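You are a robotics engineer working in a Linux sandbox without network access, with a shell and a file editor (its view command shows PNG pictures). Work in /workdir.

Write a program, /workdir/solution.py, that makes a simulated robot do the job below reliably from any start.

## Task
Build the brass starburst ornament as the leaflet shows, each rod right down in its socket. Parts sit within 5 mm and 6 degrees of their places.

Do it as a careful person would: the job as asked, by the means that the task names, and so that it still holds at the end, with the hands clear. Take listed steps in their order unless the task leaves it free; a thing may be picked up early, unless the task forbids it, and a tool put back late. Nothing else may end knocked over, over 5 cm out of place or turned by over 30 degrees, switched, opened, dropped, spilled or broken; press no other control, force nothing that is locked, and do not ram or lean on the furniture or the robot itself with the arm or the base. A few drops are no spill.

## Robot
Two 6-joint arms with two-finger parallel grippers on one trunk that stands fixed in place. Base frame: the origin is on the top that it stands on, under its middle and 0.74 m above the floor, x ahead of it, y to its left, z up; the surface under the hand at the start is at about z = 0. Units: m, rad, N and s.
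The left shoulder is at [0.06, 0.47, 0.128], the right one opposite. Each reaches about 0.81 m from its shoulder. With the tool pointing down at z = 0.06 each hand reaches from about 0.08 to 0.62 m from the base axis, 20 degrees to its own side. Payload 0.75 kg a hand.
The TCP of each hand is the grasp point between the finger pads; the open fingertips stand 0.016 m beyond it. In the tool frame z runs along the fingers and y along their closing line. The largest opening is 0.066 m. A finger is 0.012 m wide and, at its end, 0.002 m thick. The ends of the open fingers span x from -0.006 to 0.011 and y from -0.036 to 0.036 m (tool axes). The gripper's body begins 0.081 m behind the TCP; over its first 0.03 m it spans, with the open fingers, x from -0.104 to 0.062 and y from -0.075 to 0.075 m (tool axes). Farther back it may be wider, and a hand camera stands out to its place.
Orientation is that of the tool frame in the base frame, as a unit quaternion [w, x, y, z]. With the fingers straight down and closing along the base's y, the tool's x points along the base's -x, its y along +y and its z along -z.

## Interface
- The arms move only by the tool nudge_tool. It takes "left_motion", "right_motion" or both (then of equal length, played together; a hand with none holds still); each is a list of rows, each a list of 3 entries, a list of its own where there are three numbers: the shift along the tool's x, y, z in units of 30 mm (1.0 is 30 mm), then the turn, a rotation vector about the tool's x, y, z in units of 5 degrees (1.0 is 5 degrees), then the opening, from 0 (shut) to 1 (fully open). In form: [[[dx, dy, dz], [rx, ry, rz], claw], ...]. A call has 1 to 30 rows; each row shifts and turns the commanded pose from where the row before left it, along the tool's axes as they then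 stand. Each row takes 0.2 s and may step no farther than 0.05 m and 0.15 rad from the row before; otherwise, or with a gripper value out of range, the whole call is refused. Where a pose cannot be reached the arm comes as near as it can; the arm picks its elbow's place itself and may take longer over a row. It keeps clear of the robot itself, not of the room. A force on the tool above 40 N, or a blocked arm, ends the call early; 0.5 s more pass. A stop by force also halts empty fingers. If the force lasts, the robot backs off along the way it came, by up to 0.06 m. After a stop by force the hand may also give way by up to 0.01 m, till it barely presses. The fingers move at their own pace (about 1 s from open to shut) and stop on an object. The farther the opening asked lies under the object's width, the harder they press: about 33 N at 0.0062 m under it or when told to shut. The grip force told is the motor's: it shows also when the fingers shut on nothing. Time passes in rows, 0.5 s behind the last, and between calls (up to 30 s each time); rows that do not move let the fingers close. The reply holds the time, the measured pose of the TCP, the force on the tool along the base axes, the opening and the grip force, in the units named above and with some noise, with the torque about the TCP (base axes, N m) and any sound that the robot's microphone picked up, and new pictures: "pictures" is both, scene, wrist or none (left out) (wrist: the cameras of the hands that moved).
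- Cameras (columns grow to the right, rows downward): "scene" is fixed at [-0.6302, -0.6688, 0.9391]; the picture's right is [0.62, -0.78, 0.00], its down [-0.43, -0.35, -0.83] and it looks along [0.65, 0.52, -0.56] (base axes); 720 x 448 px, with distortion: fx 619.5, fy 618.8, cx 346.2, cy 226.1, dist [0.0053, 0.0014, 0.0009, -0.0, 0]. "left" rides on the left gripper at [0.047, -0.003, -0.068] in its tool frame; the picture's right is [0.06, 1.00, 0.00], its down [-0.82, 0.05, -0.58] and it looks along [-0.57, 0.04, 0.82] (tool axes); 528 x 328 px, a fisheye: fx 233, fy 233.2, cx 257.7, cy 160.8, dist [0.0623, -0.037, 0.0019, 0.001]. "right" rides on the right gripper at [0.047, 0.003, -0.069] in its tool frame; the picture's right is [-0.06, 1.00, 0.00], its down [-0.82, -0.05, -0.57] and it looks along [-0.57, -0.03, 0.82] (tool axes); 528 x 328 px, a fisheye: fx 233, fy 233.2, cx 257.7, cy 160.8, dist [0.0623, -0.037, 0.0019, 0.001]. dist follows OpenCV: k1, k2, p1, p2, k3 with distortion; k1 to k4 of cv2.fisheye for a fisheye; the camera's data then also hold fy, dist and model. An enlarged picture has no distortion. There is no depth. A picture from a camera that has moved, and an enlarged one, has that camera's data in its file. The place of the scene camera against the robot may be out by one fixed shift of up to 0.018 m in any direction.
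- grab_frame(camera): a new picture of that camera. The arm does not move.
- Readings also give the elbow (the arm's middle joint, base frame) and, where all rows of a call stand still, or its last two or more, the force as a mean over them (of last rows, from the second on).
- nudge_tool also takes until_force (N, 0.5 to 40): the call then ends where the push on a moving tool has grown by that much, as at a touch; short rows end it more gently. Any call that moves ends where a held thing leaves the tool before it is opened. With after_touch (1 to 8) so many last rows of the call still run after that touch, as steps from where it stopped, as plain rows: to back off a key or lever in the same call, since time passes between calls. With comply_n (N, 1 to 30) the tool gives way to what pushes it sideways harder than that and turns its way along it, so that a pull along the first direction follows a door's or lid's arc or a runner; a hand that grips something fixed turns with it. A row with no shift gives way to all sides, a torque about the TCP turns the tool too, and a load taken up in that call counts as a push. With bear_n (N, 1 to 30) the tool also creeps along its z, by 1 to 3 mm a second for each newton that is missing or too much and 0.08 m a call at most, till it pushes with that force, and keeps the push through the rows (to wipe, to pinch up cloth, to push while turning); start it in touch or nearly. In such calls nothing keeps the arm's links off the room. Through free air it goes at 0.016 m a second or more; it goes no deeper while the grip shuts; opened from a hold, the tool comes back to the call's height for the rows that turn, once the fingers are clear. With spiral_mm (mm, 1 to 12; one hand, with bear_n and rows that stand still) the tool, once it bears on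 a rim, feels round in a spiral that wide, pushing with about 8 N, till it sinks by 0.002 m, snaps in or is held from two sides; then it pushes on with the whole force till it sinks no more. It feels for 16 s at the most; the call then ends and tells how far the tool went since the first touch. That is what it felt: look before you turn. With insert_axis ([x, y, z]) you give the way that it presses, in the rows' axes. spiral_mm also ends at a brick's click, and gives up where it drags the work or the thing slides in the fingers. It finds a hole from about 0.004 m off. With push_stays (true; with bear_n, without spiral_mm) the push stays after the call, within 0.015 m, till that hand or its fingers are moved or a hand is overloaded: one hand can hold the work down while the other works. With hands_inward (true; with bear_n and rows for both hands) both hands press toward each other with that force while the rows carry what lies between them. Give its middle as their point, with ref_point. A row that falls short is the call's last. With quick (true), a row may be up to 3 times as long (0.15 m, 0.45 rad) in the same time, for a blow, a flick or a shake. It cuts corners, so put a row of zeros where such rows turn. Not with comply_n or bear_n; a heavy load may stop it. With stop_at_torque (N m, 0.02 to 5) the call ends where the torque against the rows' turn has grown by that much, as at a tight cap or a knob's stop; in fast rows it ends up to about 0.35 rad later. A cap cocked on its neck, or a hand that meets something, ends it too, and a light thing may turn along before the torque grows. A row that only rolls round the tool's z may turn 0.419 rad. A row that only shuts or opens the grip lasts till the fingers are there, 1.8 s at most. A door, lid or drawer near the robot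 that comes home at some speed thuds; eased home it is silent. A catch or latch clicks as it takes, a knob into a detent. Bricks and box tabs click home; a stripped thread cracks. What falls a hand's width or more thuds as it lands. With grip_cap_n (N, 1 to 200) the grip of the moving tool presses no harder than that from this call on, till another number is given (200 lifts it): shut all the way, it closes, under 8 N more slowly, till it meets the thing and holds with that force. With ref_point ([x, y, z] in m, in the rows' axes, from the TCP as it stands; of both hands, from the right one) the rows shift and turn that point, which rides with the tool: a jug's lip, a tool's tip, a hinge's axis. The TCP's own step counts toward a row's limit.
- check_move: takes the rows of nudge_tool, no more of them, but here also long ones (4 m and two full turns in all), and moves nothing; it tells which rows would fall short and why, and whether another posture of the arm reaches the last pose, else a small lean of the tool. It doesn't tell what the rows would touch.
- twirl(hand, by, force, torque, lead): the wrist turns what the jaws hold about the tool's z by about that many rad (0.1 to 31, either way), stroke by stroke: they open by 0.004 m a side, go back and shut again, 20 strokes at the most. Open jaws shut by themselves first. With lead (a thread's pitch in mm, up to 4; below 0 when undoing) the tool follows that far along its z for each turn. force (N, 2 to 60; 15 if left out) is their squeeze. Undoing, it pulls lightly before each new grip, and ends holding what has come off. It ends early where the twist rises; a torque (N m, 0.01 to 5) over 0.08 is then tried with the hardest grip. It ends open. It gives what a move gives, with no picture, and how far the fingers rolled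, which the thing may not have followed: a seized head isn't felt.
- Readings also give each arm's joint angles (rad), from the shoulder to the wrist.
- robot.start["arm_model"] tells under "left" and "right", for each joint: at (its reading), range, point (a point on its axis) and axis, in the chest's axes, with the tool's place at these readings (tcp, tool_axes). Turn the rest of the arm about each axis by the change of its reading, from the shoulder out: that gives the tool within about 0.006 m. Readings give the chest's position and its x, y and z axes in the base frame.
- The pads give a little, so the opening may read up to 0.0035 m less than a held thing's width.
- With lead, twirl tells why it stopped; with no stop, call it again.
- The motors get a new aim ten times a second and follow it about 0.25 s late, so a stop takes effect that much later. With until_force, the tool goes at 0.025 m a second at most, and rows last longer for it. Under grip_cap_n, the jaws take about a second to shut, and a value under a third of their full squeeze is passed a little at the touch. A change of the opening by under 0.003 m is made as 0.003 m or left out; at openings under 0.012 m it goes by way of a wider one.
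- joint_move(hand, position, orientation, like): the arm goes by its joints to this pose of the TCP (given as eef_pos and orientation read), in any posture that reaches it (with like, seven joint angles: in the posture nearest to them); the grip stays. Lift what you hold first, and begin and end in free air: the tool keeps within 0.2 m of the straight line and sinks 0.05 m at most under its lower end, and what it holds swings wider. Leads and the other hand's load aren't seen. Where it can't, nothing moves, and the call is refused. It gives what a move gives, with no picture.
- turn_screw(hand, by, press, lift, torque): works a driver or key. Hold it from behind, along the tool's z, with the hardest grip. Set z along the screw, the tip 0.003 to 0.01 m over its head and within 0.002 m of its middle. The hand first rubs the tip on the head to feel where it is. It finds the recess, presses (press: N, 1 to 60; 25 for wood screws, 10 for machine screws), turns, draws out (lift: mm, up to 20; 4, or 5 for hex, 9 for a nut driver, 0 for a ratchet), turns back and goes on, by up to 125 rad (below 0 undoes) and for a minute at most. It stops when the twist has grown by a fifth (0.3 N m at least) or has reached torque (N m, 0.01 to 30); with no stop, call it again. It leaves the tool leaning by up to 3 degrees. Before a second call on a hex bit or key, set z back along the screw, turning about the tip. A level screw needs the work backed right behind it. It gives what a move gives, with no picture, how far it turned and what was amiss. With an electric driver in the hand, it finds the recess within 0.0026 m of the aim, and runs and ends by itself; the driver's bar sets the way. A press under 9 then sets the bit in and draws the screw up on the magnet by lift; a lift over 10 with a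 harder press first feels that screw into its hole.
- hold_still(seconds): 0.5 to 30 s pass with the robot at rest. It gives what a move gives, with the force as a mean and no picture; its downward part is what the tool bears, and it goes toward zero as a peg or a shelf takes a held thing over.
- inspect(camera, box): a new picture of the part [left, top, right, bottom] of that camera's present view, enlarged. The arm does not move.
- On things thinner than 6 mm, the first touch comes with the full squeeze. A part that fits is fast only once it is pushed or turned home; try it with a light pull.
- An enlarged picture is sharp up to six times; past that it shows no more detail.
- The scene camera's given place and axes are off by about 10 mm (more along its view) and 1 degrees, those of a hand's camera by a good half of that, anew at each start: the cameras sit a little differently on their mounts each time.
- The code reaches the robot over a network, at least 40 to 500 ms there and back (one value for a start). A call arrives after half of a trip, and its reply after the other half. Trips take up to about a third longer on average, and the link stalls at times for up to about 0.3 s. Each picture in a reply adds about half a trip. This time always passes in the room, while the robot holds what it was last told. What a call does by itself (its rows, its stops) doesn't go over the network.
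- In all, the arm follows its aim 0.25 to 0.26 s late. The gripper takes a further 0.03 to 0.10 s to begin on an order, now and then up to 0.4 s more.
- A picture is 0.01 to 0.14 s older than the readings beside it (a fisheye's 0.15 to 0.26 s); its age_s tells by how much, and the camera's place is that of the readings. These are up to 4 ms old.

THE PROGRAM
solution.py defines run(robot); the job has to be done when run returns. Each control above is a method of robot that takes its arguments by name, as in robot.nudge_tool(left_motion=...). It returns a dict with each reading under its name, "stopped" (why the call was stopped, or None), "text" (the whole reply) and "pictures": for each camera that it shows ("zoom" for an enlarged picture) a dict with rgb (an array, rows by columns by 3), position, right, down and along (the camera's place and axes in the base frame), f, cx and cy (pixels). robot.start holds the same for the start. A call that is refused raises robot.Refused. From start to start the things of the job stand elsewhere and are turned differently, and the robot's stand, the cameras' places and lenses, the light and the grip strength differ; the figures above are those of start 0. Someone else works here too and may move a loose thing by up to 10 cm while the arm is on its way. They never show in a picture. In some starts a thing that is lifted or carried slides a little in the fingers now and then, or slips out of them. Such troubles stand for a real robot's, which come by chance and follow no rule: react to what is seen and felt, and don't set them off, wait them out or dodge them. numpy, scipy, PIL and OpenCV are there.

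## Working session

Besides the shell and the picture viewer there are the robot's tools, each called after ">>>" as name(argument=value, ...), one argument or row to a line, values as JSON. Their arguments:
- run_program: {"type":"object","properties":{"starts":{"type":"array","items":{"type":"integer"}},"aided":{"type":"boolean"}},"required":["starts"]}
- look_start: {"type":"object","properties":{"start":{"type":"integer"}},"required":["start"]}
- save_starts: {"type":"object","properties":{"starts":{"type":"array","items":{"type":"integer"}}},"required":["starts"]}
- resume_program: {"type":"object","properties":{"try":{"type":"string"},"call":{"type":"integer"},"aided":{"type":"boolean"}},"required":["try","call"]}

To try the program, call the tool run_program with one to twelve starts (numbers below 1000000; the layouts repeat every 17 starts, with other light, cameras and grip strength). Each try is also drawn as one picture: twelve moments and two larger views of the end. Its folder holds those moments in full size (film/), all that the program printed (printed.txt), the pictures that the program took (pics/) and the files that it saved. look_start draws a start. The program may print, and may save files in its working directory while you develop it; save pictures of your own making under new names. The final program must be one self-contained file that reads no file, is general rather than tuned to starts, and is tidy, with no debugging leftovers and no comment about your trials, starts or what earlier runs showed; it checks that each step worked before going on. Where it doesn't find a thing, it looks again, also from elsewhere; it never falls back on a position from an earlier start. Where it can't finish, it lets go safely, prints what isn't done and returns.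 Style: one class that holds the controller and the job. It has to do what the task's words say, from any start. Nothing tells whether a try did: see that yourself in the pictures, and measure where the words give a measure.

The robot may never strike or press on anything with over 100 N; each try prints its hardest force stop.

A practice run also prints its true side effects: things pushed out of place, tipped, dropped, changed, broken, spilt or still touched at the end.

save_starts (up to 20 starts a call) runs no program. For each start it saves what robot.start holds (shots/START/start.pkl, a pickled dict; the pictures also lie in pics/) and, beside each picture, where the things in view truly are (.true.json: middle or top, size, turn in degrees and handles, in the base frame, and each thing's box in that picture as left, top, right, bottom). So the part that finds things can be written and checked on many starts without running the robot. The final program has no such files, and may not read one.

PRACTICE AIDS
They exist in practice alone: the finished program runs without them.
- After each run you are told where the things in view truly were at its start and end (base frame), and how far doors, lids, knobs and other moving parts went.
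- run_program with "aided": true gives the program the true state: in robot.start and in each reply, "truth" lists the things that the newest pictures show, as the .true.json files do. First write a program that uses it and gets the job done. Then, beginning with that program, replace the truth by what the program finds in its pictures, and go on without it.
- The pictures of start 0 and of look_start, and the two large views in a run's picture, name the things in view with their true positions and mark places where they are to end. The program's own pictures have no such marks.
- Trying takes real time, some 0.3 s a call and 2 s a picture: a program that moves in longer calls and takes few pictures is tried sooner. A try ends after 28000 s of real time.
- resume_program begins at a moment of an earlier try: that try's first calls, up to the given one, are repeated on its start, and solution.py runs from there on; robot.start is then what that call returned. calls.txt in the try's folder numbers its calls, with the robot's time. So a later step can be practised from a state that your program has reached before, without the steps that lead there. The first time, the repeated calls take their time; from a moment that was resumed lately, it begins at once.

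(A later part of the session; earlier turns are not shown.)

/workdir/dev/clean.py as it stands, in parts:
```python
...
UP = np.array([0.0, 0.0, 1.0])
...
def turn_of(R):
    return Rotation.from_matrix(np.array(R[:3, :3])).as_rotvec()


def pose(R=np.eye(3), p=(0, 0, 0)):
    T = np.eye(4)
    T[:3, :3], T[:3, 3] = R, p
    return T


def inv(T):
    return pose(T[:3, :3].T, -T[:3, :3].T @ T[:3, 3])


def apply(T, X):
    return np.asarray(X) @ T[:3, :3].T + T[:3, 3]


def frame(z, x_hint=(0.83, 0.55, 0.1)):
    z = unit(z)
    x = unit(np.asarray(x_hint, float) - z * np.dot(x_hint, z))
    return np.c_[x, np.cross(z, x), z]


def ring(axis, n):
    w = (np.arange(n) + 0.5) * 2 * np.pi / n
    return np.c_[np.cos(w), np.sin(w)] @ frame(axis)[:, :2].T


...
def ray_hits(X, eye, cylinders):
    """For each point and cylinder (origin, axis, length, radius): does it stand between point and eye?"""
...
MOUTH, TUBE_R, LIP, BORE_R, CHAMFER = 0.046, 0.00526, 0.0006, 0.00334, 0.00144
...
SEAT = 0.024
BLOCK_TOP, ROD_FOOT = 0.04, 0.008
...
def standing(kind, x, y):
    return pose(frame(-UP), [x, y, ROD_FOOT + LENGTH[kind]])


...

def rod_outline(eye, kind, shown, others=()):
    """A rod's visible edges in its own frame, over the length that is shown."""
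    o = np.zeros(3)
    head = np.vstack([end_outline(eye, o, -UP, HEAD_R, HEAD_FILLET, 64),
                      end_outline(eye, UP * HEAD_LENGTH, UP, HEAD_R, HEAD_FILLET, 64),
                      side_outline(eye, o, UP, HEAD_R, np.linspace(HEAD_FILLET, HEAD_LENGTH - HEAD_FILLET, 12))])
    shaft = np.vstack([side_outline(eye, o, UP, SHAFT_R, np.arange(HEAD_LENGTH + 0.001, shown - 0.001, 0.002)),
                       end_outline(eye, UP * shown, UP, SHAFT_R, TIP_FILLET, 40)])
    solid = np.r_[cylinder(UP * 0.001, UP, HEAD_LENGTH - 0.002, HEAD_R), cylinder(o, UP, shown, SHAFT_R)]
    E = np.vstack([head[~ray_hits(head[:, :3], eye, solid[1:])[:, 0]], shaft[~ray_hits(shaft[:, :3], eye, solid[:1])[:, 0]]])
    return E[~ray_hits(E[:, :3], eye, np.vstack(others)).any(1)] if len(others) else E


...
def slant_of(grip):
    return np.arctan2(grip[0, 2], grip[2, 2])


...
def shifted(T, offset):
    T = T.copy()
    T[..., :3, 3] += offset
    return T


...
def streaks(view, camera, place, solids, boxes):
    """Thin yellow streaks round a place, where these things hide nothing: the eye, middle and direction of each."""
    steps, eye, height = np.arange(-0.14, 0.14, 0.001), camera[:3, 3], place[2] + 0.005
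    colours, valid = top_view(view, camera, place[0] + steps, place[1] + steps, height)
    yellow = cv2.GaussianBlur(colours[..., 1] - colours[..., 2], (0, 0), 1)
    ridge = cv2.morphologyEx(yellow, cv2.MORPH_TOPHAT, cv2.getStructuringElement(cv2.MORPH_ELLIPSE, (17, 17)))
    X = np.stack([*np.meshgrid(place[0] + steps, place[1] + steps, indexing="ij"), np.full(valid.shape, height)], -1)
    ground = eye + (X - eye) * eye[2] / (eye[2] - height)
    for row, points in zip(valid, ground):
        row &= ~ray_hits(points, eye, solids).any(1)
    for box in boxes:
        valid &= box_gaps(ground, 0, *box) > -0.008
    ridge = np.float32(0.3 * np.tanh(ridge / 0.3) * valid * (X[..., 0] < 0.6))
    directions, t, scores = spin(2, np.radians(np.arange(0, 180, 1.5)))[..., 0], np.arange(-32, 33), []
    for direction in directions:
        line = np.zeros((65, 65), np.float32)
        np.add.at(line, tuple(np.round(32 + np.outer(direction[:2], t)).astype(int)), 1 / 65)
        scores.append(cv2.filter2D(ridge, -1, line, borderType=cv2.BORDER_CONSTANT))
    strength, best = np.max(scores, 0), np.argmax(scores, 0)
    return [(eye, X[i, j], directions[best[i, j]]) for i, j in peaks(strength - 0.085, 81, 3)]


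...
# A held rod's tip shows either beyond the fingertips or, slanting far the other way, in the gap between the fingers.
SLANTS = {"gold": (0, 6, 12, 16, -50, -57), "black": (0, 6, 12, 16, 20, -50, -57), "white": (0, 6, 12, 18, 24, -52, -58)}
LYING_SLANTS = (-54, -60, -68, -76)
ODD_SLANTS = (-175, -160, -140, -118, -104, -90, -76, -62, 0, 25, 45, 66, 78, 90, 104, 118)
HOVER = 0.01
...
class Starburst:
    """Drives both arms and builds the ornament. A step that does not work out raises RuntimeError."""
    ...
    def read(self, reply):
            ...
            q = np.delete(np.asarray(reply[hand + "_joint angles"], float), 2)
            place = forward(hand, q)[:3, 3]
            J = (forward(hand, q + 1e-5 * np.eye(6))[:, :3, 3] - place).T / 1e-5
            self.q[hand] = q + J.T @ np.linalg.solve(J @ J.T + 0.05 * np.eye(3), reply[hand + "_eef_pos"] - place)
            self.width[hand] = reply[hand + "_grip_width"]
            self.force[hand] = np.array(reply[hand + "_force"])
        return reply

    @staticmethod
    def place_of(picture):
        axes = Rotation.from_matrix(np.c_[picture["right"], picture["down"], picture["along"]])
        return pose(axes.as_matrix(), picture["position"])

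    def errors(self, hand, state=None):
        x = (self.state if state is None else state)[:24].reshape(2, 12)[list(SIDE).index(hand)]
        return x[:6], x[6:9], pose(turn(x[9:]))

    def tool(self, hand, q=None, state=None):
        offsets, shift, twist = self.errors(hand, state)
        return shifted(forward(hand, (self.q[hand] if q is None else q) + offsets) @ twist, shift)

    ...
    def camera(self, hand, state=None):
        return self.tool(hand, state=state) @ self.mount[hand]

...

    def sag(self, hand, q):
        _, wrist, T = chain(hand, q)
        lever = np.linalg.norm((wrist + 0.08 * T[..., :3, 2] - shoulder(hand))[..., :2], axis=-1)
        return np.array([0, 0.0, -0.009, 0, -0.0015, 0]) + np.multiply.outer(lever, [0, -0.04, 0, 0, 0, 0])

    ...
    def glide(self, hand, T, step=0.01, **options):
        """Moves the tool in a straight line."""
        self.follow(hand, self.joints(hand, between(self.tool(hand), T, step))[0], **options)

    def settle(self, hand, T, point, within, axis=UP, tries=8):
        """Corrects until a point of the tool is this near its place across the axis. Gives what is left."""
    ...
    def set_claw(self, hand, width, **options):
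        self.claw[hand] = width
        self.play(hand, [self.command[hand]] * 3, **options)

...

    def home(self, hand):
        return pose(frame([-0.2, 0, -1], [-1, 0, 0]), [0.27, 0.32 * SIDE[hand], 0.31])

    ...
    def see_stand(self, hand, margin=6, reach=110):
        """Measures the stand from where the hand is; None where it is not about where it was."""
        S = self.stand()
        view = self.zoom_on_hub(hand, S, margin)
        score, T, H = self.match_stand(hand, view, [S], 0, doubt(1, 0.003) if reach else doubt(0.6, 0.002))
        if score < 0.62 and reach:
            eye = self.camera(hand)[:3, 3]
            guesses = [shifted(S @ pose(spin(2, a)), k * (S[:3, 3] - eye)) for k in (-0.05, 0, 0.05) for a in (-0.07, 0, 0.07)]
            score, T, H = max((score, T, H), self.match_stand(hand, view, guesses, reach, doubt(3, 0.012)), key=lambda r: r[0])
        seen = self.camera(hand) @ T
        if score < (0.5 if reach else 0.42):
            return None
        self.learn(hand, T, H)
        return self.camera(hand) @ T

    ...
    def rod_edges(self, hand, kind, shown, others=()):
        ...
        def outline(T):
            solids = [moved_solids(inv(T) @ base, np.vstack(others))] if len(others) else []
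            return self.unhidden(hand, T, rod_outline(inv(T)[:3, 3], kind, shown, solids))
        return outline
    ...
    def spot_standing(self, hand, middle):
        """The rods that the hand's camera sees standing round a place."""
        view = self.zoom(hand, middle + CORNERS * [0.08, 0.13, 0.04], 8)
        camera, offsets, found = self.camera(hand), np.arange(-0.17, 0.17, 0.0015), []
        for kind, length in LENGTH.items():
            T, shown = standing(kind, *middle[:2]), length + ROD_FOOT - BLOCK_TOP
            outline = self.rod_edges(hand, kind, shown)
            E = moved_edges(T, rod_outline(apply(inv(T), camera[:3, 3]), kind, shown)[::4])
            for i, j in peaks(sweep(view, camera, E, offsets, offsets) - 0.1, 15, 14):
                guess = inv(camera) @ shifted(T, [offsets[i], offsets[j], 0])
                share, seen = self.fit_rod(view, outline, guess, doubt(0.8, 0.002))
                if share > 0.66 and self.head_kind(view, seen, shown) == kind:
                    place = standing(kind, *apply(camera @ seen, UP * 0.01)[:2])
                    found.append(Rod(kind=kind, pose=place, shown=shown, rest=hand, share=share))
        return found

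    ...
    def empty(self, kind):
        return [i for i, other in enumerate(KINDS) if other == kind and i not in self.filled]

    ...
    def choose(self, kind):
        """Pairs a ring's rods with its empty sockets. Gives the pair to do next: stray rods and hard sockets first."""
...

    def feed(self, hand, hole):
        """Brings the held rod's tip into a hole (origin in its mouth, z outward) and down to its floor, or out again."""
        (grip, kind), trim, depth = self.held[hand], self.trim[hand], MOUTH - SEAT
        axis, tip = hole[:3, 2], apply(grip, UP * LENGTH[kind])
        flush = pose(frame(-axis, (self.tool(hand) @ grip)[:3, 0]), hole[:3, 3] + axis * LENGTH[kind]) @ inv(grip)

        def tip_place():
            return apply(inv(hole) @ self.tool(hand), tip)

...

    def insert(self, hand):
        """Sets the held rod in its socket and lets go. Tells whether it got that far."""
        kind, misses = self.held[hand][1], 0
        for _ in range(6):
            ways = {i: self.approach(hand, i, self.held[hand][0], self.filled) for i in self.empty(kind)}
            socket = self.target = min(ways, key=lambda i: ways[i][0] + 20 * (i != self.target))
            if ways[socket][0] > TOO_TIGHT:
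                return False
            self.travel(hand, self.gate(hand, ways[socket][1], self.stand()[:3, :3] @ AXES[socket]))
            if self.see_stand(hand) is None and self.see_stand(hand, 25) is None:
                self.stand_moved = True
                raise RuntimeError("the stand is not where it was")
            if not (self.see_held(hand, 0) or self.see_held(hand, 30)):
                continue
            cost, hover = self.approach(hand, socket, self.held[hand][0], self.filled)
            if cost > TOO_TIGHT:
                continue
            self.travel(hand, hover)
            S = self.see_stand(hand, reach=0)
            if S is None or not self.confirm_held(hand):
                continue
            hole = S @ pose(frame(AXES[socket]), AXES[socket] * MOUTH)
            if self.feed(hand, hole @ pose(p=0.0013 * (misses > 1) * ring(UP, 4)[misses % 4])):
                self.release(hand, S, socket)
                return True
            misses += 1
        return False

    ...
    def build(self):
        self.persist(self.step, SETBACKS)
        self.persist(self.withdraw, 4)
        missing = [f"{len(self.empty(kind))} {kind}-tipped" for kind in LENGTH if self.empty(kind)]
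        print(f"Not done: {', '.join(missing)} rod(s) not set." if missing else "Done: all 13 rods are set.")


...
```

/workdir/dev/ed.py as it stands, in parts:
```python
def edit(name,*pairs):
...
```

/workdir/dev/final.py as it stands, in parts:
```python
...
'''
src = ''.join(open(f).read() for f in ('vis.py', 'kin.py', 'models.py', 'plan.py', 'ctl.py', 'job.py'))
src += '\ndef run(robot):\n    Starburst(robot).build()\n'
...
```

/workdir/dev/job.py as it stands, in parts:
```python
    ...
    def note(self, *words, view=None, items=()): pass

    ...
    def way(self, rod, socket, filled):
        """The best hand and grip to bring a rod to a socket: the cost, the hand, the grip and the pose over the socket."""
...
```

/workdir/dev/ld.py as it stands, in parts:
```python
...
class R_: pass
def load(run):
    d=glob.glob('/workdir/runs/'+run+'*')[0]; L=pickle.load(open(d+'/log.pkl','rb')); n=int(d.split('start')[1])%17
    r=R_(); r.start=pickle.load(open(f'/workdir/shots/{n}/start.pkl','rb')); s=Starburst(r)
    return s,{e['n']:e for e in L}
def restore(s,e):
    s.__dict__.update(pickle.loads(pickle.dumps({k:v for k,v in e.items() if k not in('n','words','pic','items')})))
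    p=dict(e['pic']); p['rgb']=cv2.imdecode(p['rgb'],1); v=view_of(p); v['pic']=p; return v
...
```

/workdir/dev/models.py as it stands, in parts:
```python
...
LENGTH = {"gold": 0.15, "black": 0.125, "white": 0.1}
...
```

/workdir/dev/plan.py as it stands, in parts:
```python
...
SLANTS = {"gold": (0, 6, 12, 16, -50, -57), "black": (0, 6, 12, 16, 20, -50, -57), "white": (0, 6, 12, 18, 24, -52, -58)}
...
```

View /workdir/dev/v.png

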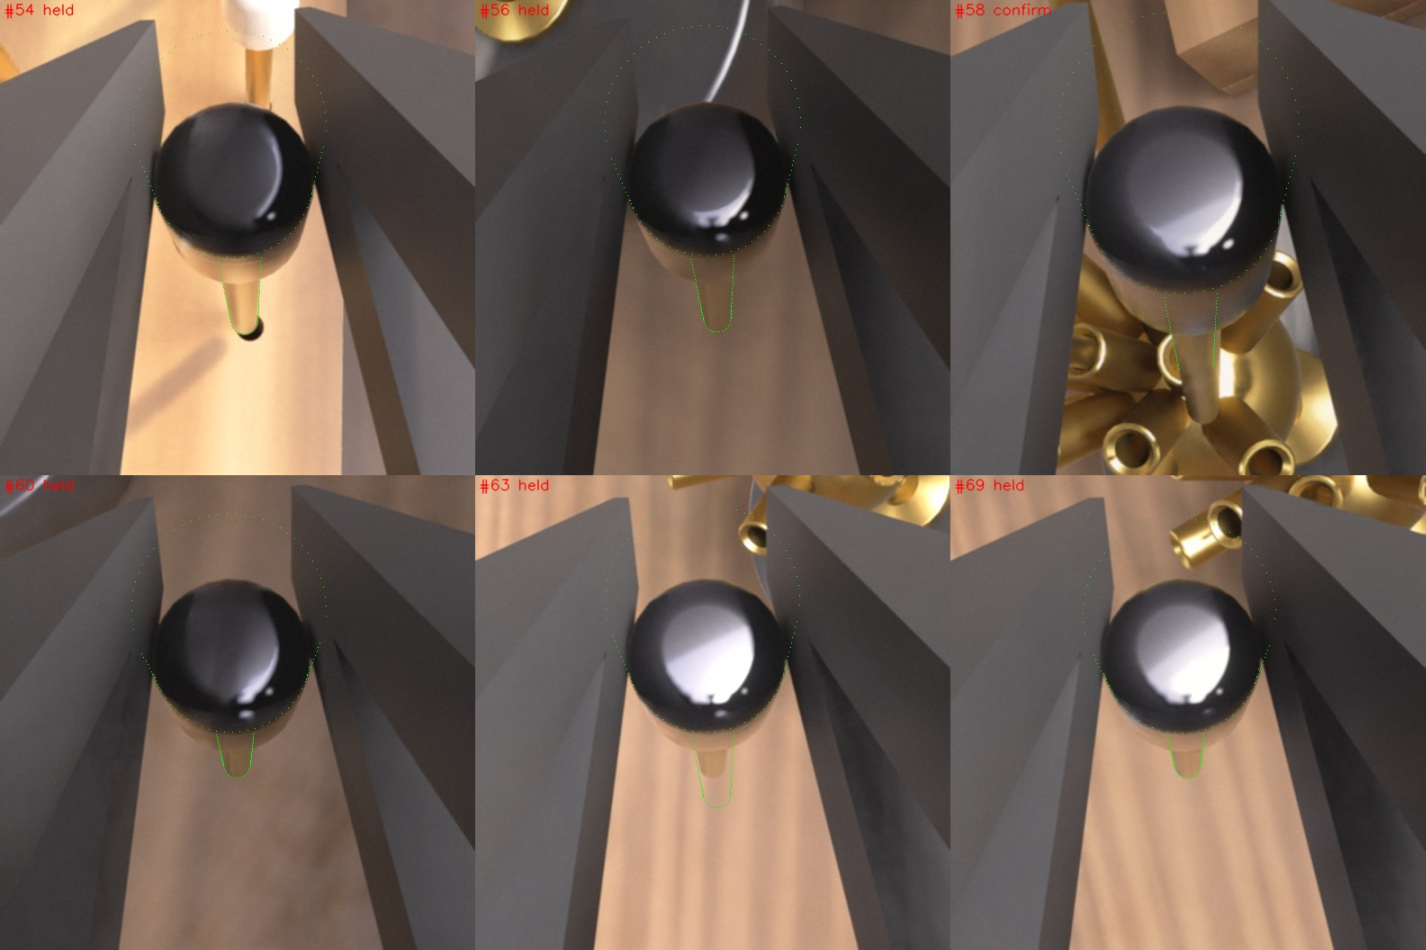

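```bash
cd /workdir/dev; grep -h PICK ../runs/018*/notes.txt | awk '{print $(NF-6)}' | sort -n | uniq -c | tr '\n' ' '; echo; cat > plantest.py <<'EOF'
exec(open('/workdir/dev/ld.py').read())
import multiprocessing as mp
runs={}
for d in sorted(glob.glob('/workdir/runs/0*')):
    try:
        n=int(d.split('start')[1])%17
        if glob.glob(d+'/log.pkl') and d.split('/')[-1][:3] not in('016','017') and int(d.split('/')[-1][:3])>=13: runs[n]=d.split('/')[-1]
    except Exception: pass
def job(a):
    run,neg=a
    for k in SLANTS: SLANTS[k]=tuple(x for x in SLANTS[k] if x>=0)+neg
    s,L=load(run); restore(s,[e for e in L.values() if e.get('prepared')][0]); s.note=lambda *w,**k: None; out=[]
    for kind in LENGTH:
        while s.empty(kind) and any(r.kind==kind for r in s.stock):
            rod,i=s.choose(kind); c,hand,grip,_=s.way(rod,i,s.filled); s.working=hand
            s.stock=[r for r in s.stock if r is not rod]; s.filled.add(i); out.append((c,round(np.degrees(slant_of(grip)))))
    return run,neg,round(max(o[0] for o in out),1),[o[1] for o in out if o[1]<0]
for r in mp.Pool(2).map(job,[(r,n) for r in runs.values() for n in ((-50,-57),(-56,-62))]): print(*r)
EOF
OMP_NUM_THREADS=1 timeout 570 python3 plantest.py
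```

```text
      1 -60.0       5 -52.0       2 -50.0      42 0.0       8 6.0       7 12.0       3 16.0       4 18.0       3 20.0       4 24.0 multiprocessing.pool.RemoteTraceback: 
"""
Traceback (most recent call last):
  File "/workdir/dev/plantest.py", line 15, in job
    rod,i=s.choose(kind); c,hand,grip,_=s.way(rod,i,s.filled); s.working=hand
          ~~~~~~~~^^^^^^
  File "<string>", line 1247, in choose
  File "<string>", line 1247, in <lambda>
AttributeError: 'types.SimpleNamespace' object has no attribute 'share'
"""

The above exception was the direct cause of the following exception:

Traceback (most recent call last):
  File "/workdir/dev/plantest.py", line 18, in <module>
    for r in mp.Pool(2).map(job,[(r,n) for r in runs.values() for n in ((-50,-57),(-56,-62))]): print(*r)
             ~~~~~~~~~~~~~~^^^^^^^^^^^^^^^^^^^^^^^^^^^^^^^^^^^^^^^^^^^^^^^^^^^^^^^^^^^^^^^^^^^
AttributeError: 'types.SimpleNamespace' object has no attribute 'share'
```

```bash
cd /workdir/dev; cat > plantest.py <<'EOF'
exec(open('/workdir/dev/ld.py').read())
import multiprocessing as mp
def job(a):
    n,neg=a
    for k in SLANTS: SLANTS[k]=tuple(x for x in SLANTS[k] if x>=0)+neg
    r=R_(); r.start=pickle.load(open(f'/workdir/shots/{n}/start.pkl','rb')); s=Starburst(r); things={}
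    for f in glob.glob(f'/workdir/shots/{n}/**/*.true.json',recursive=True):
        d=json.load(open(f))
        for t in (d if isinstance(d,list) else d.get('things',d.get('truth'))): things[(t['name'],*np.round(t['middle'][:2],2))]=t
    for t in things.values():
        m=t['middle']
        if 'stand' in t['name']: s.state[24:]=m[0],m[1],np.radians(t.get('turn',t.get('turned',0))); s.stand_known=True
        for k in LENGTH:
            if k+'-' in t['name']: s.stock.append(Rod(kind=k,pose=standing(k,*m[:2]),shown=.1,rest='left' if m[1]>0 else 'right',share=1))
    out=[]
    for kind in LENGTH:
        while s.empty(kind) and any(r.kind==kind for r in s.stock):
            rod,i=s.choose(kind); c,hand,grip,_=s.way(rod,i,s.filled); s.working=hand
            s.stock=[r for r in s.stock if r is not rod]; s.filled.add(i); out.append((c,round(np.degrees(slant_of(grip)))))
    return n,len(out),round(max(o[0] for o in out),1),[o[1] for o in out if o[1]<0]
if len(sys.argv)>1: print(open(glob.glob('/workdir/shots/3/**/*.true.json',recursive=True)[0]).read()[:300])
else:
  for n in range(17): print(*mp.Pool(2).map(job,[(n,(-50,-57)),(n,(-56,-62))]),flush=True)
EOF
python3 plantest.py x
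```

```text
{"time_s": 0.0, "things": [{"name": "starburst stand", "centre": [0.266, -0.022, 0.076], "size": [0.12, 0.12, 0.151], "yaw": -132.0, "tilt": 0, "foot_top_z": [0.0, 0.151], "box": [291, 234, 360, 332]}, {"name": "long gold-tipped rod", "centre": [0.32, 0.359, 0.083], "size": [0.014, 0.014, 0.15], "ya
```

```bash
cd /workdir/dev; sed -i "s/t\['middle'\]/t['centre']/g; s/t.get('turn',t.get('turned',0))/t['yaw']/" plantest.py; OMP_NUM_THREADS=1 timeout 575 python3 plantest.py | sed 's/np.float64//g'
```

```text
(0, 13, (4.6), [-50, -50]) (0, 13, (4.7), [-56, -56])
(1, 13, (4.3), [-50]) (1, 13, (4.5), [-56])
(2, 12, (3.2), []) (2, 12, (3.2), [])
(3, 13, (4.4), [-50]) (3, 13, (4.9), [-56])
(4, 13, (4.6), [-50]) (4, 13, (4.7), [-56])
(5, 13, (4.4), [-50]) (5, 13, (4.6), [-56])
(6, 13, (4.9), [-57, -50]) (6, 13, (4.9), [-56, -56])
(7, 13, (4.6), [-50, -50]) (7, 13, (4.9), [-56, -56])
(8, 13, (9.8), [-50, -50]) (8, 13, (13.1), [-56])
(9, 13, (3.0), []) (9, 13, (3.0), [])
(10, 13, (4.6), [-50]) (10, 13, (4.8), [-56])
(11, 13, (7.3), [-50, -50]) (11, 13, (11.7), [-62, -56])
(12, 13, (5.0), [-50, -57, -50]) (12, 13, (5.0), [-56, -56, -56])
(13, 13, (4.6), [-50, -50]) (13, 13, (4.7), [-56, -56])
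(14, 13, (4.5), [-50, -50]) (14, 13, (4.9), [-56, -56])
(15, 13, (4.7), [-50]) (15, 13, (4.8), [-56])
(16, 13, (4.8), [-50]) (16, 13, (4.8), [-56])
```

```bash
cd /workdir/dev; cat > e2.py <<'EOF'
from ed import edit
edit('plan.py',
('SLANTS = {"gold"','ODD_SLANTS','''SLANTS = {"gold": (0, 6, 12, 16, -56, -62), "black": (0, 6, 12, 16, 20, -56, -62), "white": (0, 6, 12, 18, 24, -56, -62)}
LYING_SLANTS = (-56, -62, -68, -76)
'''))
edit('job.py',
('    def feed(self','    def insert','''    def feed(self, hand, hole, lead):
        """Brings the held rod's tip into a hole (origin in its mouth, z outward) and down to its floor, or out again.

        The first stroke is aimed aside by lead. Gives whether the rod is down, and how far that stroke went astray.
        """
        (grip, kind), trim, depth = self.held[hand], self.trim[hand], MOUTH - SEAT
        axis, tip = hole[:3, 2], apply(grip, UP * LENGTH[kind])
        flush = pose(frame(-axis, (self.tool(hand) @ grip)[:3, 0]), hole[:3, 3] + axis * LENGTH[kind]) @ inv(grip)
        down, strays = False, []

        def tip_place():
            self.note("  tip", apply(inv(hole) @ self.tool(hand), tip) * 1000, self.force[hand] @ axis)
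            return apply(inv(hole) @ self.tool(hand), tip)

        def lower(goals, step, enough, aside, lead=0):
            for goal in goals:
                self.glide(hand, shifted(flush, axis * goal + lead), step)
                x, y, z = tip_place()
                strays.append(hole[:3, :2] @ [x, y])
                if np.hypot(x, y) > aside:
                    return False
                if z < enough:
                    return True
            return z < enough + 0.0018

        try:
            self.settle(hand, shifted(flush, axis * 0.007), tip, 0.0015, grip[:3, 2])
            off = self.settle(hand, shifted(flush, axis * 0.0035), tip, 0.0006, grip[:3, 2], 14)
            self.note("  off", off * 1000, apply(inv(hole) @ self.tool(hand), tip) * 1000, "lead", lead @ hole[:3, :2] * 1000)
            if off < 0.0013 and lower((-0.004, -0.006, -0.008, -0.01), 0.002, -0.0045, 0.0025, lead):
                lower((-depth / 2, 0.004 - depth), 0.003, -depth, 0.004)
                down = lower(-depth - np.array([0.002, 0.0035, 0.005]), 0.003, 0.0012 - depth, 0.004)
        finally:
            self.note("feed", down)
            if not down:
                self.trim[hand] = trim
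                self.glide(hand, shifted(self.tool(hand), axis * max(HOVER - tip_place()[2], 0.003)), 0.004)
        return down, strays[0] if strays else np.zeros(3)

'''),
("kind, misses = self.held[hand][1], 0","kind, misses, lead = self.held[hand][1], 0, np.zeros(3)"),
("for _ in range(6):\n            ways","for _ in range(7):\n            ways"),
('''            if self.feed(hand, hole @ pose(p=0.0013 * (misses > 1) * ring(UP, 4)[misses % 4])):
''','''            down, stray = self.feed(hand, hole @ pose(p=0.0013 * (misses > 2) * ring(UP, 4)[misses % 4]), lead)
            if down:
'''),
("            misses += 1\n","            misses, lead = misses + 1, np.clip(lead - 0.6 * stray, -0.002, 0.002)\n"),
("shown = standing(kind, *middle[:2]), length + ROD_FOOT - BLOCK_TOP","shown = standing(kind, *middle[:2]), length + ROD_FOOT - BLOCK_TOP"),
("rod_outline(apply(inv(T), camera[:3, 3]), kind, shown)","rod_outline(apply(inv(T), camera[:3, 3]), shown)"),
("rod_outline(inv(T)[:3, 3], kind, shown, solids)","rod_outline(inv(T)[:3, 3], shown, solids)"),
)
edit('models.py',("def rod_outline(eye, kind, shown, others=())","def rod_outline(eye, shown, others=())"))
edit('plan.py',('''    for row, points in zip(valid, ground):
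        row &= ~ray_hits(points, eye, solids).any(1)
''','''    valid &= np.array([~ray_hits(row, eye, solids).any(1) for row in ground])
'''))
edit('ctl.py',("    def sag(self, hand, q):","    @staticmethod\n    def sag(hand, q):"),("    def home(self, hand):","    @staticmethod\n    def home(hand):"),
('''        seen = self.camera(hand) @ T
        self.note("stand", hand, score, (seen[:3, 3] - S[:3, 3]) * 1000, np.degrees(turn_of(seen @ inv(S)))''','''        self.note("stand", hand, score, ((self.camera(hand) @ T)[:3, 3] - S[:3, 3]) * 1000, np.degrees(turn_of(self.camera(hand) @ T @ inv(S)))'''))
EOF
python3 e2.py; cat > exp6.py <<'EOF'
def experiment(s):
    """Even starts: one drop in every second carry.  Odd starts: wrong beliefs about the stand and blocks."""
    seed = int(abs(s.robot.start['left_eef_pos'][0]) * 1e4) + int(s.robot.start['pictures']['scene']['rgb'][::50, ::50].sum())
    rng = np.random.default_rng(seed)
    drops = {int(rng.integers(0, 3)), int(rng.integers(3, 7)), int(rng.integers(7, 10)), int(rng.integers(10, 13))}
    follow, total = s.follow, [0]
    def dropping(hand, path, *a, **o):
        n = len(s.filled)
        if s.held[hand] and n in drops and sys._getframe(1).f_code.co_name == 'travel' and len(path) > 5:
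            drops.discard(n); k = int(rng.integers(1, len(path) - 2))
            follow(hand, path[:k]); s.note('DROP', n, s.tool(hand)[:3, 3])
            s.claw[hand] = 0.022; follow(hand, path[k:k + 3]); s.set_claw(hand, 0.0)
            raise RuntimeError('dropped')
        return follow(hand, path, *a, **o)
    s.follow = dropping
    s.build()
EOF
sh build.sh exp6.py; python3 final.py clean.py
```

```text
unused kind in rod_edges
unused const _
1623 lines; over 120: [204, 262, 334, 607, 617, 789, 852, 949, 950, 1054, 1134, 1136, 1169, 1214, 1300, 1369, 1386]
```

>>> run_program(
  starts=[0,3,4,6,8,9,11,12],
)

```text
start 0: the program ran to its end; ended at 1197 s after 724 calls; force stops 0; side effects: none; picture: runs/019_start0/film.png
truly, at the start (base frame, m): starburst stand middle [0.221, 0.103, 0.076], turned -165.0 degrees; long gold-tipped rod middle [0.328, 0.365, 0.083], turned -107.0 degrees; black-tipped rod middle [0.287, 0.436, 0.071], turned -107.0 degrees; black-tipped rod middle [0.254, 0.329, 0.071], turned -107.0 degrees; black-tipped rod middle [0.295, 0.258, 0.071], turned -107.0 degrees; black-tipped rod middle [0.28, -0.298, 0.071], turned -90.0 degrees; black-tipped rod middle [0.34, -0.241, 0.071], turned -90.0 degrees; black-tipped rod middle [0.34, -0.353, 0.071], turned -90.0 degrees; short white-tipped rod middle [0.27, 0.383, 0.058], turned -107.0 degrees; short white-tipped rod middle [0.344, 0.419, 0.058], turned -107.0 degrees; short white-tipped rod middle [0.311, 0.312, 0.058], turned -107.0 degrees; short white-tipped rod middle [0.28, -0.242, 0.058], turned -90.0 degrees; short white-tipped rod middle [0.281, -0.41, 0.058], turned -90.0 degrees; short white-tipped rod middle [0.34, -0.297, 0.058],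 turned -90.0 degrees; oak rod block middle [0.291, 0.347, 0.02], turned -107.0 degrees; oak rod block middle [0.31, -0.325, 0.02], turned -90.0 degrees
truly, at the end (base frame, m): starburst stand middle [0.221, 0.103, 0.076], turned -165.0 degrees; long gold-tipped rod middle [0.221, 0.101, 0.204], turned -162.0 degrees; black-tipped rod middle [0.233, 0.142, 0.182], turned 172.0 degrees; black-tipped rod middle [0.193, 0.132, 0.182], turned -174.0 degrees; black-tipped rod middle [0.26, 0.113, 0.182], turned -154.0 degrees; black-tipped rod middle [0.211, 0.065, 0.182], turned -57.0 degrees; black-tipped rod middle [0.182, 0.093, 0.182], turned -77.0 degrees; black-tipped rod middle [0.249, 0.075, 0.182], turned 81.0 degrees; short white-tipped rod middle [0.164, 0.119, 0.149], turned -129.0 degrees; short white-tipped rod middle [0.264, 0.145, 0.149], turned -109.0 degrees; short white-tipped rod middle [0.206, 0.161, 0.149], turned 84.0 degrees; short white-tipped rod middle [0.279, 0.088, 0.149], turned -90.0 degrees; short white-tipped rod middle [0.179, 0.062, 0.149], turned 0.0 degrees; short white-tipped rod middle [0.236, 0.046, 0.149], turned -106.0 degrees; oak rod block middle [0.291, 0.347, 0.02], turned -107.0 degrees; oak rod block middle [0.31, -0.325, 0.02], turned -90.0 degrees
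Setback: the rod slipped out of the fingers
Setback: the rod slipped out of the fingers
Setback: the rod slipped out of the fingers
Setback: the rod slipped out of the fingers
Setback: a fallen rod had to be moved into the open first
Done: all 13 rods are set.
real 1267 cpu 133

start 3: the program ran to its end; ended at 1244 s after 717 calls; force stops 0; side effects: none; picture: runs/019_start3/film.png
truly, at the start (base frame, m): starburst stand middle [0.266, -0.022, 0.076], turned -132.0 degrees; long gold-tipped rod middle [0.32, 0.359, 0.083], turned -81.0 degrees; black-tipped rod middle [0.252, 0.404, 0.071], turned -81.0 degrees; black-tipped rod middle [0.27, 0.294, 0.071], turned -81.0 degrees; black-tipped rod middle [0.338, 0.248, 0.071], turned -81.0 degrees; black-tipped rod middle [0.274, -0.291, 0.071], turned -84.0 degrees; black-tipped rod middle [0.327, -0.229, 0.071], turned -84.0 degrees; black-tipped rod middle [0.34, -0.34, 0.071], turned -84.0 degrees; short white-tipped rod middle [0.261, 0.349, 0.058], turned -81.0 degrees; short white-tipped rod middle [0.311, 0.414, 0.058], turned -81.0 degrees; short white-tipped rod middle [0.329, 0.303, 0.058], turned -81.0 degrees; short white-tipped rod middle [0.268, -0.235, 0.058], turned -84.0 degrees; short white-tipped rod middle [0.286, -0.402, 0.058], turned -84.0 degrees; short white-tipped rod middle [0.334, -0.284, 0.058], turned -84.0 degrees; oak rod block middle [0.307, -0.316, 0.02], turned -84.0 degrees; oak rod block middle [0.295, 0.326, 0.02], turned -81.0 degrees
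truly, at the end (base frame, m): starburst stand middle [0.266, -0.022, 0.076], turned -132.0 degrees; long gold-tipped rod middle [0.265, -0.024, 0.204], turned 86.0 degrees; black-tipped rod middle [0.293, 0.008, 0.182], turned -29.0 degrees; black-tipped rod middle [0.227, -0.013, 0.182], turned -72.0 degrees; black-tipped rod middle [0.254, 0.016, 0.182], turned -55.0 degrees; black-tipped rod middle [0.279, -0.06, 0.182], turned -143.0 degrees; black-tipped rod middle [0.24, -0.052, 0.182], turned -72.0 degrees; black-tipped rod middle [0.306, -0.031, 0.182], turned -92.0 degrees; short white-tipped rod middle [0.323, -0.004, 0.149], turned -49.0 degrees; short white-tipped rod middle [0.222, 0.018, 0.149], turned -16.0 degrees; short white-tipped rod middle [0.28, 0.036, 0.149], turned -50.0 degrees; short white-tipped rod middle [0.311, -0.062, 0.149], turned -159.0 degrees; short white-tipped rod middle [0.254, -0.08, 0.149], turned -96.0 degrees; short white-tipped rod middle [0.21, -0.041, 0.149], turned -32.0 degrees; oak rod block middle [0.295, 0.326, 0.02], turned -81.0 degrees; oak rod block middle [0.307, -0.316, 0.02], turned -84.0 degrees
Setback: the rod slipped out of the fingers
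Setback: the rod slipped out of the fingers
Setback: a fallen rod had to be moved into the open first
Setback: the rod slipped out of the fingers
Setback: the rod slipped out of the fingers
Done: all 13 rods are set.
real 1301 cpu 151

start 4: the program ran to its end; ended at 1487 s after 752 calls; force stops 0; side effects: none; picture: runs/019_start4/film.png
truly, at the start (base frame, m): starburst stand middle [0.28, 0.086, 0.076], turned 131.0 degrees; long gold-tipped rod middle [0.334, 0.368, 0.083], turned -81.0 degrees; black-tipped rod middle [0.266, 0.414, 0.071], turned -81.0 degrees; black-tipped rod middle [0.283, 0.303, 0.071], turned -81.0 degrees; black-tipped rod middle [0.351, 0.257, 0.071], turned -81.0 degrees; black-tipped rod middle [0.286, -0.304, 0.071], turned -103.0 degrees; black-tipped rod middle [0.357, -0.263, 0.071], turned -103.0 degrees; black-tipped rod middle [0.332, -0.372, 0.071], turned -103.0 degrees; short white-tipped rod middle [0.275, 0.359, 0.058], turned -81.0 degrees; short white-tipped rod middle [0.325, 0.423, 0.058], turned -81.0 degrees; short white-tipped rod middle [0.343, 0.313, 0.058], turned -81.0 degrees; short white-tipped rod middle [0.298, -0.25, 0.058], turned -103.0 degrees; short white-tipped rod middle [0.261, -0.413, 0.058], turned -103.0 degrees; short white-tipped rod middle [0.344, -0.317, 0.058], turned -103.0 degrees; oak rod block middle [0.309, 0.336, 0.02], turned -81.0 degrees; oak rod block middle [0.309, -0.338, 0.02], turned -103.0 degrees
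truly, at the end (base frame, m): starburst stand middle [0.28, 0.086, 0.076], turned 131.0 degrees; long gold-tipped rod middle [0.281, 0.084, 0.204], turned -116.0 degrees; black-tipped rod middle [0.32, 0.094, 0.182], turned -30.0 degrees; black-tipped rod middle [0.254, 0.116, 0.182], turned -28.0 degrees; black-tipped rod middle [0.293, 0.124, 0.182], turned -86.0 degrees; black-tipped rod middle [0.241, 0.077, 0.182], turned -87.0 degrees; black-tipped rod middle [0.268, 0.048, 0.182], turned -75.0 degrees; black-tipped rod middle [0.307, 0.056, 0.182], turned -89.0 degrees; short white-tipped rod middle [0.269, 0.144, 0.149], turned -30.0 degrees; short white-tipped rod middle [0.325, 0.125, 0.149], turned -62.0 degrees; short white-tipped rod middle [0.224, 0.104, 0.149], turned -161.0 degrees; short white-tipped rod middle [0.337, 0.067, 0.149], turned 70.0 degrees; short white-tipped rod middle [0.292, 0.027, 0.149], turned 154.0 degrees; short white-tipped rod middle [0.236, 0.046, 0.149], turned -74.0 degrees; oak rod block middle [0.309, -0.338, 0.02], turned -103.0 degrees; oak rod block middle [0.309, 0.336, 0.02], turned -81.0 degrees
Setback: the rod slipped out of the fingers
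Setback: a fallen rod had to be moved into the open first
Setback: the rod slipped out of the fingers
Setback: the rod slipped out of the fingers
Setback: the rod slipped out of the fingers
Setback: a fallen rod had to be moved into the open first
Done: all 13 rods are set.
real 1470 cpu 178

start 6: the program ran to its end; ended at 1389 s after 782 calls; force stops 0; side effects: none; picture: runs/019_start6/film.png
truly, at the start (base frame, m): starburst stand middle [0.274, 0.08, 0.076], turned -159.0 degrees; long gold-tipped rod middle [0.323, 0.373, 0.083], turned -85.0 degrees; black-tipped rod middle [0.259, 0.425, 0.071], turned -85.0 degrees; black-tipped rod middle [0.267, 0.313, 0.071], turned -85.0 degrees; black-tipped rod middle [0.332, 0.262, 0.071], turned -85.0 degrees; black-tipped rod middle [0.252, -0.308, 0.071], turned -81.0 degrees; black-tipped rod middle [0.303, -0.243, 0.071], turned -81.0 degrees; black-tipped rod middle [0.321, -0.354, 0.071], turned -81.0 degrees; short white-tipped rod middle [0.263, 0.369, 0.058], turned -85.0 degrees; short white-tipped rod middle [0.318, 0.429, 0.058], turned -85.0 degrees; short white-tipped rod middle [0.327, 0.318, 0.058], turned -85.0 degrees; short white-tipped rod middle [0.243, -0.253, 0.058], turned -81.0 degrees; short white-tipped rod middle [0.271, -0.419, 0.058], turned -81.0 degrees; short white-tipped rod middle [0.312, -0.299, 0.058], turned -81.0 degrees; oak rod block middle [0.295, 0.343, 0.02], turned -85.0 degrees; starburst leaflet middle [0.527, 0.397, 0.133], turned -88.0 degrees
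truly, at the end (base frame, m): starburst stand middle [0.274, 0.08, 0.076], turned -159.0 degrees; long gold-tipped rod middle [0.275, 0.081, 0.204], turned -125.0 degrees; black-tipped rod middle [0.281, 0.12, 0.182], turned -126.0 degrees; black-tipped rod middle [0.243, 0.106, 0.182], turned -146.0 degrees; black-tipped rod middle [0.311, 0.095, 0.182], turned -171.0 degrees; black-tipped rod middle [0.236, 0.066, 0.182], turned -79.0 degrees; black-tipped rod middle [0.268, 0.041, 0.182], turned -21.0 degrees; black-tipped rod middle [0.305, 0.055, 0.182], turned 84.0 degrees; short white-tipped rod middle [0.252, 0.136, 0.149], turned -149.0 degrees; short white-tipped rod middle [0.311, 0.126, 0.149], turned -50.0 degrees; short white-tipped rod middle [0.215, 0.089, 0.149], turned 165.0 degrees; short white-tipped rod middle [0.333, 0.071, 0.149], turned -19.0 degrees; short white-tipped rod middle [0.236, 0.034, 0.149], turned -8.0 degrees; short white-tipped rod middle [0.295, 0.025, 0.149], turned -118.0 degrees; oak rod block middle [0.287, -0.331, 0.02], turned -81.0 degrees; oak rod block middle [0.295, 0.343, 0.02], turned -85.0 degrees
Setback: the rod slipped out of the fingers
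Setback: the rod slipped out of the fingers
Setback: the rod slipped out of the fingers
Setback: stopped in row 10 (right hand): the held thing left the tool; the commanded pose is now the measured one
Setback: the rod slipped out of the fingers
Setback: a fallen rod had to be moved into the open first
Done: all 13 rods are set.
real 1427 cpu 194

start 8: the program ran to its end; ended at 3168 s after 1114 calls; force stops 0; side effects: none; picture: runs/019_start8/film.png
truly, at the start (base frame, m): starburst stand middle [0.22, 0.094, 0.076], turned -132.0 degrees; long gold-tipped rod middle [0.303, 0.346, 0.083], turned -88.0 degrees; black-tipped rod middle [0.241, 0.4, 0.071], turned -88.0 degrees; black-tipped rod middle [0.244, 0.288, 0.071], turned -88.0 degrees; black-tipped rod middle [0.306, 0.234, 0.071], turned -88.0 degrees; black-tipped rod middle [0.22, -0.295, 0.071], turned -97.0 degrees; black-tipped rod middle [0.287, -0.247, 0.071], turned -97.0 degrees; black-tipped rod middle [0.273, -0.358, 0.071], turned -97.0 degrees; short white-tipped rod middle [0.243, 0.344, 0.058], turned -88.0 degrees; short white-tipped rod middle [0.301, 0.402, 0.058], turned -88.0 degrees; short white-tipped rod middle [0.304, 0.29, 0.058], turned -88.0 degrees; short white-tipped rod middle [0.227, -0.239, 0.058], turned -97.0 degrees; short white-tipped rod middle [0.206, -0.406, 0.058], turned -97.0 degrees; short white-tipped rod middle [0.28, -0.302, 0.058], turned -97.0 degrees; oak rod block middle [0.274, 0.317, 0.02], turned -88.0 degrees; starburst leaflet middle [0.47, 0.394, 0.133], turned -93.0 degrees
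truly, at the end (base frame, m): starburst stand middle [0.22, 0.094, 0.076], turned -132.0 degrees; long gold-tipped rod middle [0.303, 0.346, 0.083], turned -88.0 degrees; black-tipped rod middle [0.241, 0.4, 0.071], turned -88.0 degrees; black-tipped rod middle [0.244, 0.288, 0.071], turned -88.0 degrees; black-tipped rod middle [0.306, 0.234, 0.071], turned -88.0 degrees; black-tipped rod middle [0.22, -0.295, 0.071], turned -97.0 degrees; black-tipped rod middle [0.287, -0.247, 0.071], turned -97.0 degrees; black-tipped rod middle [0.273, -0.358, 0.071], turned -97.0 degrees; short white-tipped rod middle [0.243, 0.344, 0.058], turned -88.0 degrees; short white-tipped rod middle [0.301, 0.402, 0.058], turned -88.0 degrees; short white-tipped rod middle [0.304, 0.29, 0.058], turned -88.0 degrees; short white-tipped rod middle [0.227, -0.239, 0.058], turned -97.0 degrees; short white-tipped rod middle [0.206, -0.406, 0.058], turned -97.0 degrees; short white-tipped rod middle [0.28, -0.302, 0.058], turned -97.0 degrees; oak rod block middle [0.274, 0.317, 0.02], turned -88.0 degrees; oak rod block middle [0.246, -0.326, 0.02], turned -97.0 degrees
Setback: the right camera did not see the stand
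Setback: the right camera did not see the stand
Setback: the right camera did not see the stand
Setback: the right camera did not see the stand
Setback: the right camera did not see the stand
Setback: the right camera did not see the stand
Setback: the right camera did not see the stand
Setback: the right camera did not see the stand
Setback: the right camera did not see the stand
Setback: the right camera did not see the stand
Setback: the right camera did not see the stand
Setback: the right camera did not see the stand
Setback: the right camera did not see the stand
Setback: the right camera did not see the stand
Setback: the right camera did not see the stand
Setback: the right camera did not see the stand
Setback: the right camera did not see the stand
Setback: the right camera did not see the stand
Setback: the right camera did not see the stand
Setback: the right camera did not see the stand
Not done: 1 gold-tipped, 6 black-tipped, 6 white-tipped rod(s) not set.
real 2113 cpu 276

start 9: the program ran to its end; ended at 1346 s after 721 calls; force stops 0; side effects: none; picture: runs/019_start9/film.png
truly, at the start (base frame, m): starburst stand middle [0.199, 0.012, 0.076], turned 110.0 degrees; long gold-tipped rod middle [0.349, 0.365, 0.083], turned -88.0 degrees; black-tipped rod middle [0.286, 0.418, 0.071], turned -88.0 degrees; black-tipped rod middle [0.291, 0.306, 0.071], turned -88.0 degrees; black-tipped rod middle [0.353, 0.253, 0.071], turned -88.0 degrees; black-tipped rod middle [0.258, -0.297, 0.071], turned -103.0 degrees; black-tipped rod middle [0.329, -0.256, 0.071], turned -103.0 degrees; black-tipped rod middle [0.304, -0.365, 0.071], turned -103.0 degrees; short white-tipped rod middle [0.289, 0.362, 0.058], turned -88.0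 degrees; short white-tipped rod middle [0.346, 0.421, 0.058], turned -88.0 degrees; short white-tipped rod middle [0.351, 0.309, 0.058], turned -88.0 degrees; short white-tipped rod middle [0.27, -0.243, 0.058], turned -103.0 degrees; short white-tipped rod middle [0.234, -0.407, 0.058], turned -103.0 degrees; short white-tipped rod middle [0.317, -0.31, 0.058], turned -103.0 degrees; oak rod block middle [0.32, 0.336, 0.02], turned -88.0 degrees; oak rod block middle [0.281, -0.331, 0.02], turned -103.0 degrees
truly, at the end (base frame, m): starburst stand middle [0.199, 0.012, 0.076], turned 110.0 degrees; long gold-tipped rod middle [0.2, 0.012, 0.204], turned -83.0 degrees; black-tipped rod middle [0.184, 0.05, 0.182], turned -166.0 degrees; black-tipped rod middle [0.225, 0.043, 0.182], turned -120.0 degrees; black-tipped rod middle [0.159, 0.019, 0.182], turned -126.0 degrees; black-tipped rod middle [0.173, -0.019, 0.182], turned -79.0 degrees; black-tipped rod middle [0.212, -0.026, 0.182], turned -61.0 degrees; black-tipped rod middle [0.238, 0.006, 0.182], turned -106.0 degrees; short white-tipped rod middle [0.209, 0.071, 0.149], turned -16.0 degrees; short white-tipped rod middle [0.153, 0.05, 0.149], turned -162.0 degrees; short white-tipped rod middle [0.254, 0.032, 0.149], turned -76.0 degrees; short white-tipped rod middle [0.188, -0.046, 0.149], turned -63.0 degrees; short white-tipped rod middle [0.143, -0.008, 0.149], turned 25.0 degrees; short white-tipped rod middle [0.244, -0.026, 0.149], turned 48.0 degrees; oak rod block middle [0.32, 0.336, 0.02], turned -88.0 degrees; oak rod block middle [0.281, -0.331, 0.02], turned -103.0 degrees
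Setback: the rod slipped out of the fingers
Setback: a fallen rod had to be moved into the open first
Setback: the rod slipped out of the fingers
Setback: the rod slipped out of the fingers
Setback: a fallen rod had to be moved into the open first
Setback: the rod slipped out of the fingers
Done: all 13 rods are set.
real 1355 cpu 147

start 11: the program ran to its end; ended at 2086 s after 888 calls; force stops 0; side effects: none; picture: runs/019_start11/film.png
truly, at the start (base frame, m): starburst stand middle [0.131, 0.044, 0.076], turned 4.0 degrees; long gold-tipped rod middle [0.241, 0.355, 0.083], turned -98.0 degrees; black-tipped rod middle [0.19, 0.419, 0.071], turned -98.0 degrees; black-tipped rod middle [0.174, 0.308, 0.071], turned -98.0 degrees; black-tipped rod middle [0.225, 0.244, 0.071], turned -98.0 degrees; black-tipped rod middle [0.168, -0.3, 0.071], turned -66.0 degrees; black-tipped rod middle [0.2, -0.224, 0.071], turned -66.0 degrees; black-tipped rod middle [0.246, -0.326, 0.071], turned -66.0 degrees; short white-tipped rod middle [0.182, 0.363, 0.058], turned -98.0 degrees; short white-tipped rod middle [0.249, 0.41, 0.058], turned -98.0 degrees; short white-tipped rod middle [0.233, 0.299, 0.058], turned -98.0 degrees; short white-tipped rod middle [0.145, -0.249, 0.058], turned -66.0 degrees; short white-tipped rod middle [0.215, -0.402, 0.058], turned -66.0 degrees; short white-tipped rod middle [0.223, -0.275, 0.058], turned -66.0 degrees; starburst leaflet middle [0.434, 0.367, 0.133], turned -88.0 degrees; oak rod block middle [0.208, 0.331, 0.02], turned -98.0 degrees
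truly, at the end (base frame, m): starburst stand middle [0.183, 0.021, 0.076], turned 3.0 degrees; long gold-tipped rod middle [0.184, 0.019, 0.204], turned -4.0 degrees; black-tipped rod middle [0.223, 0.024, 0.182], turned -38.0 degrees; black-tipped rod middle [0.161, 0.055, 0.182], turned -148.0 degrees; black-tipped rod middle [0.201, 0.057, 0.182], turned -88.0 degrees; black-tipped rod middle [0.143, 0.019, 0.182], turned 19.0 degrees; black-tipped rod middle [0.205, -0.012, 0.182], turned 82.0 degrees; black-tipped rod middle [0.164, -0.015, 0.182], turned -77.0 degrees; short white-tipped rod middle [0.18, 0.08, 0.149], turned -17.0 degrees; short white-tipped rod middle [0.233, 0.053, 0.149], turned -53.0 degrees; short white-tipped rod middle [0.13, 0.048, 0.149], turned -49.0 degrees; short white-tipped rod middle [0.186, -0.038, 0.149], turned 17.0 degrees; short white-tipped rod middle [0.133, -0.011, 0.149], turned -35.0 degrees; short white-tipped rod middle [0.236, -0.006, 0.149], turned -90.0 degrees; starburst leaflet middle [0.434, 0.367, 0.133], turned -88.0 degrees; oak rod block middle [0.208, 0.331, 0.02], turned -98.0 degrees
Setback: the right camera did not see the stand
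Setback: the rod slipped out of the fingers
Setback: the rod is not where it was
Setback: the rod slipped out of the fingers
Setback: the rod slipped out of the fingers
Setback: the rod slipped out of the fingers
Setback: a fallen rod had to be moved into the open first
Done: all 13 rods are set.
real 1865 cpu 283

start 12: the program ran to its end; ended at 1416 s after 811 calls; force stops 0; side effects: none; picture: runs/019_start12/film.png
truly, at the start (base frame, m): starburst stand middle [0.279, 0.096, 0.076], turned -98.0 degrees; long gold-tipped rod middle [0.317, 0.355, 0.083], turned -96.0 degrees; black-tipped rod middle [0.263, 0.417, 0.071], turned -96.0 degrees; black-tipped rod middle [0.251, 0.305, 0.071], turned -96.0 degrees; black-tipped rod middle [0.305, 0.243, 0.071], turned -96.0 degrees; black-tipped rod middle [0.29, -0.278, 0.071], turned -96.0 degrees; black-tipped rod middle [0.355, -0.228, 0.071], turned -96.0 degrees; black-tipped rod middle [0.344, -0.34, 0.071], turned -96.0 degrees; short white-tipped rod middle [0.257, 0.361, 0.058], turned -96.0 degrees; short white-tipped rod middle [0.323, 0.41, 0.058], turned -96.0 degrees; short white-tipped rod middle [0.311, 0.299, 0.058], turned -96.0 degrees; short white-tipped rod middle [0.295, -0.222, 0.058], turned -96.0 degrees; short white-tipped rod middle [0.278, -0.389, 0.058], turned -96.0 degrees; short white-tipped rod middle [0.349, -0.284, 0.058], turned -96.0 degrees; oak rod block middle [0.284, 0.33, 0.02], turned -96.0 degrees; oak rod block middle [0.317, -0.309, 0.02], turned -96.0 degrees
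truly, at the end (base frame, m): starburst stand middle [0.279, 0.096, 0.076], turned -98.0 degrees; long gold-tipped rod middle [0.28, 0.096, 0.204], turned -104.0 degrees; black-tipped rod middle [0.317, 0.111, 0.182], turned -25.0 degrees; black-tipped rod middle [0.248, 0.121, 0.182], turned -54.0 degrees; black-tipped rod middle [0.285, 0.136, 0.182], turned -112.0 degrees; black-tipped rod middle [0.242, 0.082, 0.182], turned 144.0 degrees; black-tipped rod middle [0.274, 0.057, 0.182], turned -95.0 degrees; black-tipped rod middle [0.311, 0.071, 0.182], turned -97.0 degrees; short white-tipped rod middle [0.257, 0.151, 0.149], turned -167.0 degrees; short white-tipped rod middle [0.316, 0.143, 0.149], turned -24.0 degrees; short white-tipped rod middle [0.221, 0.105, 0.149], turned 107.0 degrees; short white-tipped rod middle [0.338, 0.088, 0.149], turned 78.0 degrees; short white-tipped rod middle [0.302, 0.041, 0.149], turned 63.0 degrees; short white-tipped rod middle [0.243, 0.049, 0.149], turned -30.0 degrees; oak rod block middle [0.284, 0.33, 0.02], turned -96.0 degrees; oak rod block middle [0.317, -0.309, 0.02], turned -96.0 degrees
Setback: the rod slipped out of the fingers
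Setback: the rod slipped out of the fingers
Setback: the rod slipped out of the fingers
Setback: a fallen rod had to be moved into the open first
Setback: the rod slipped out of the fingers
Setback: a fallen rod had to be moved into the open first
Done: all 13 rods are set.
real 1514 cpu 198
```

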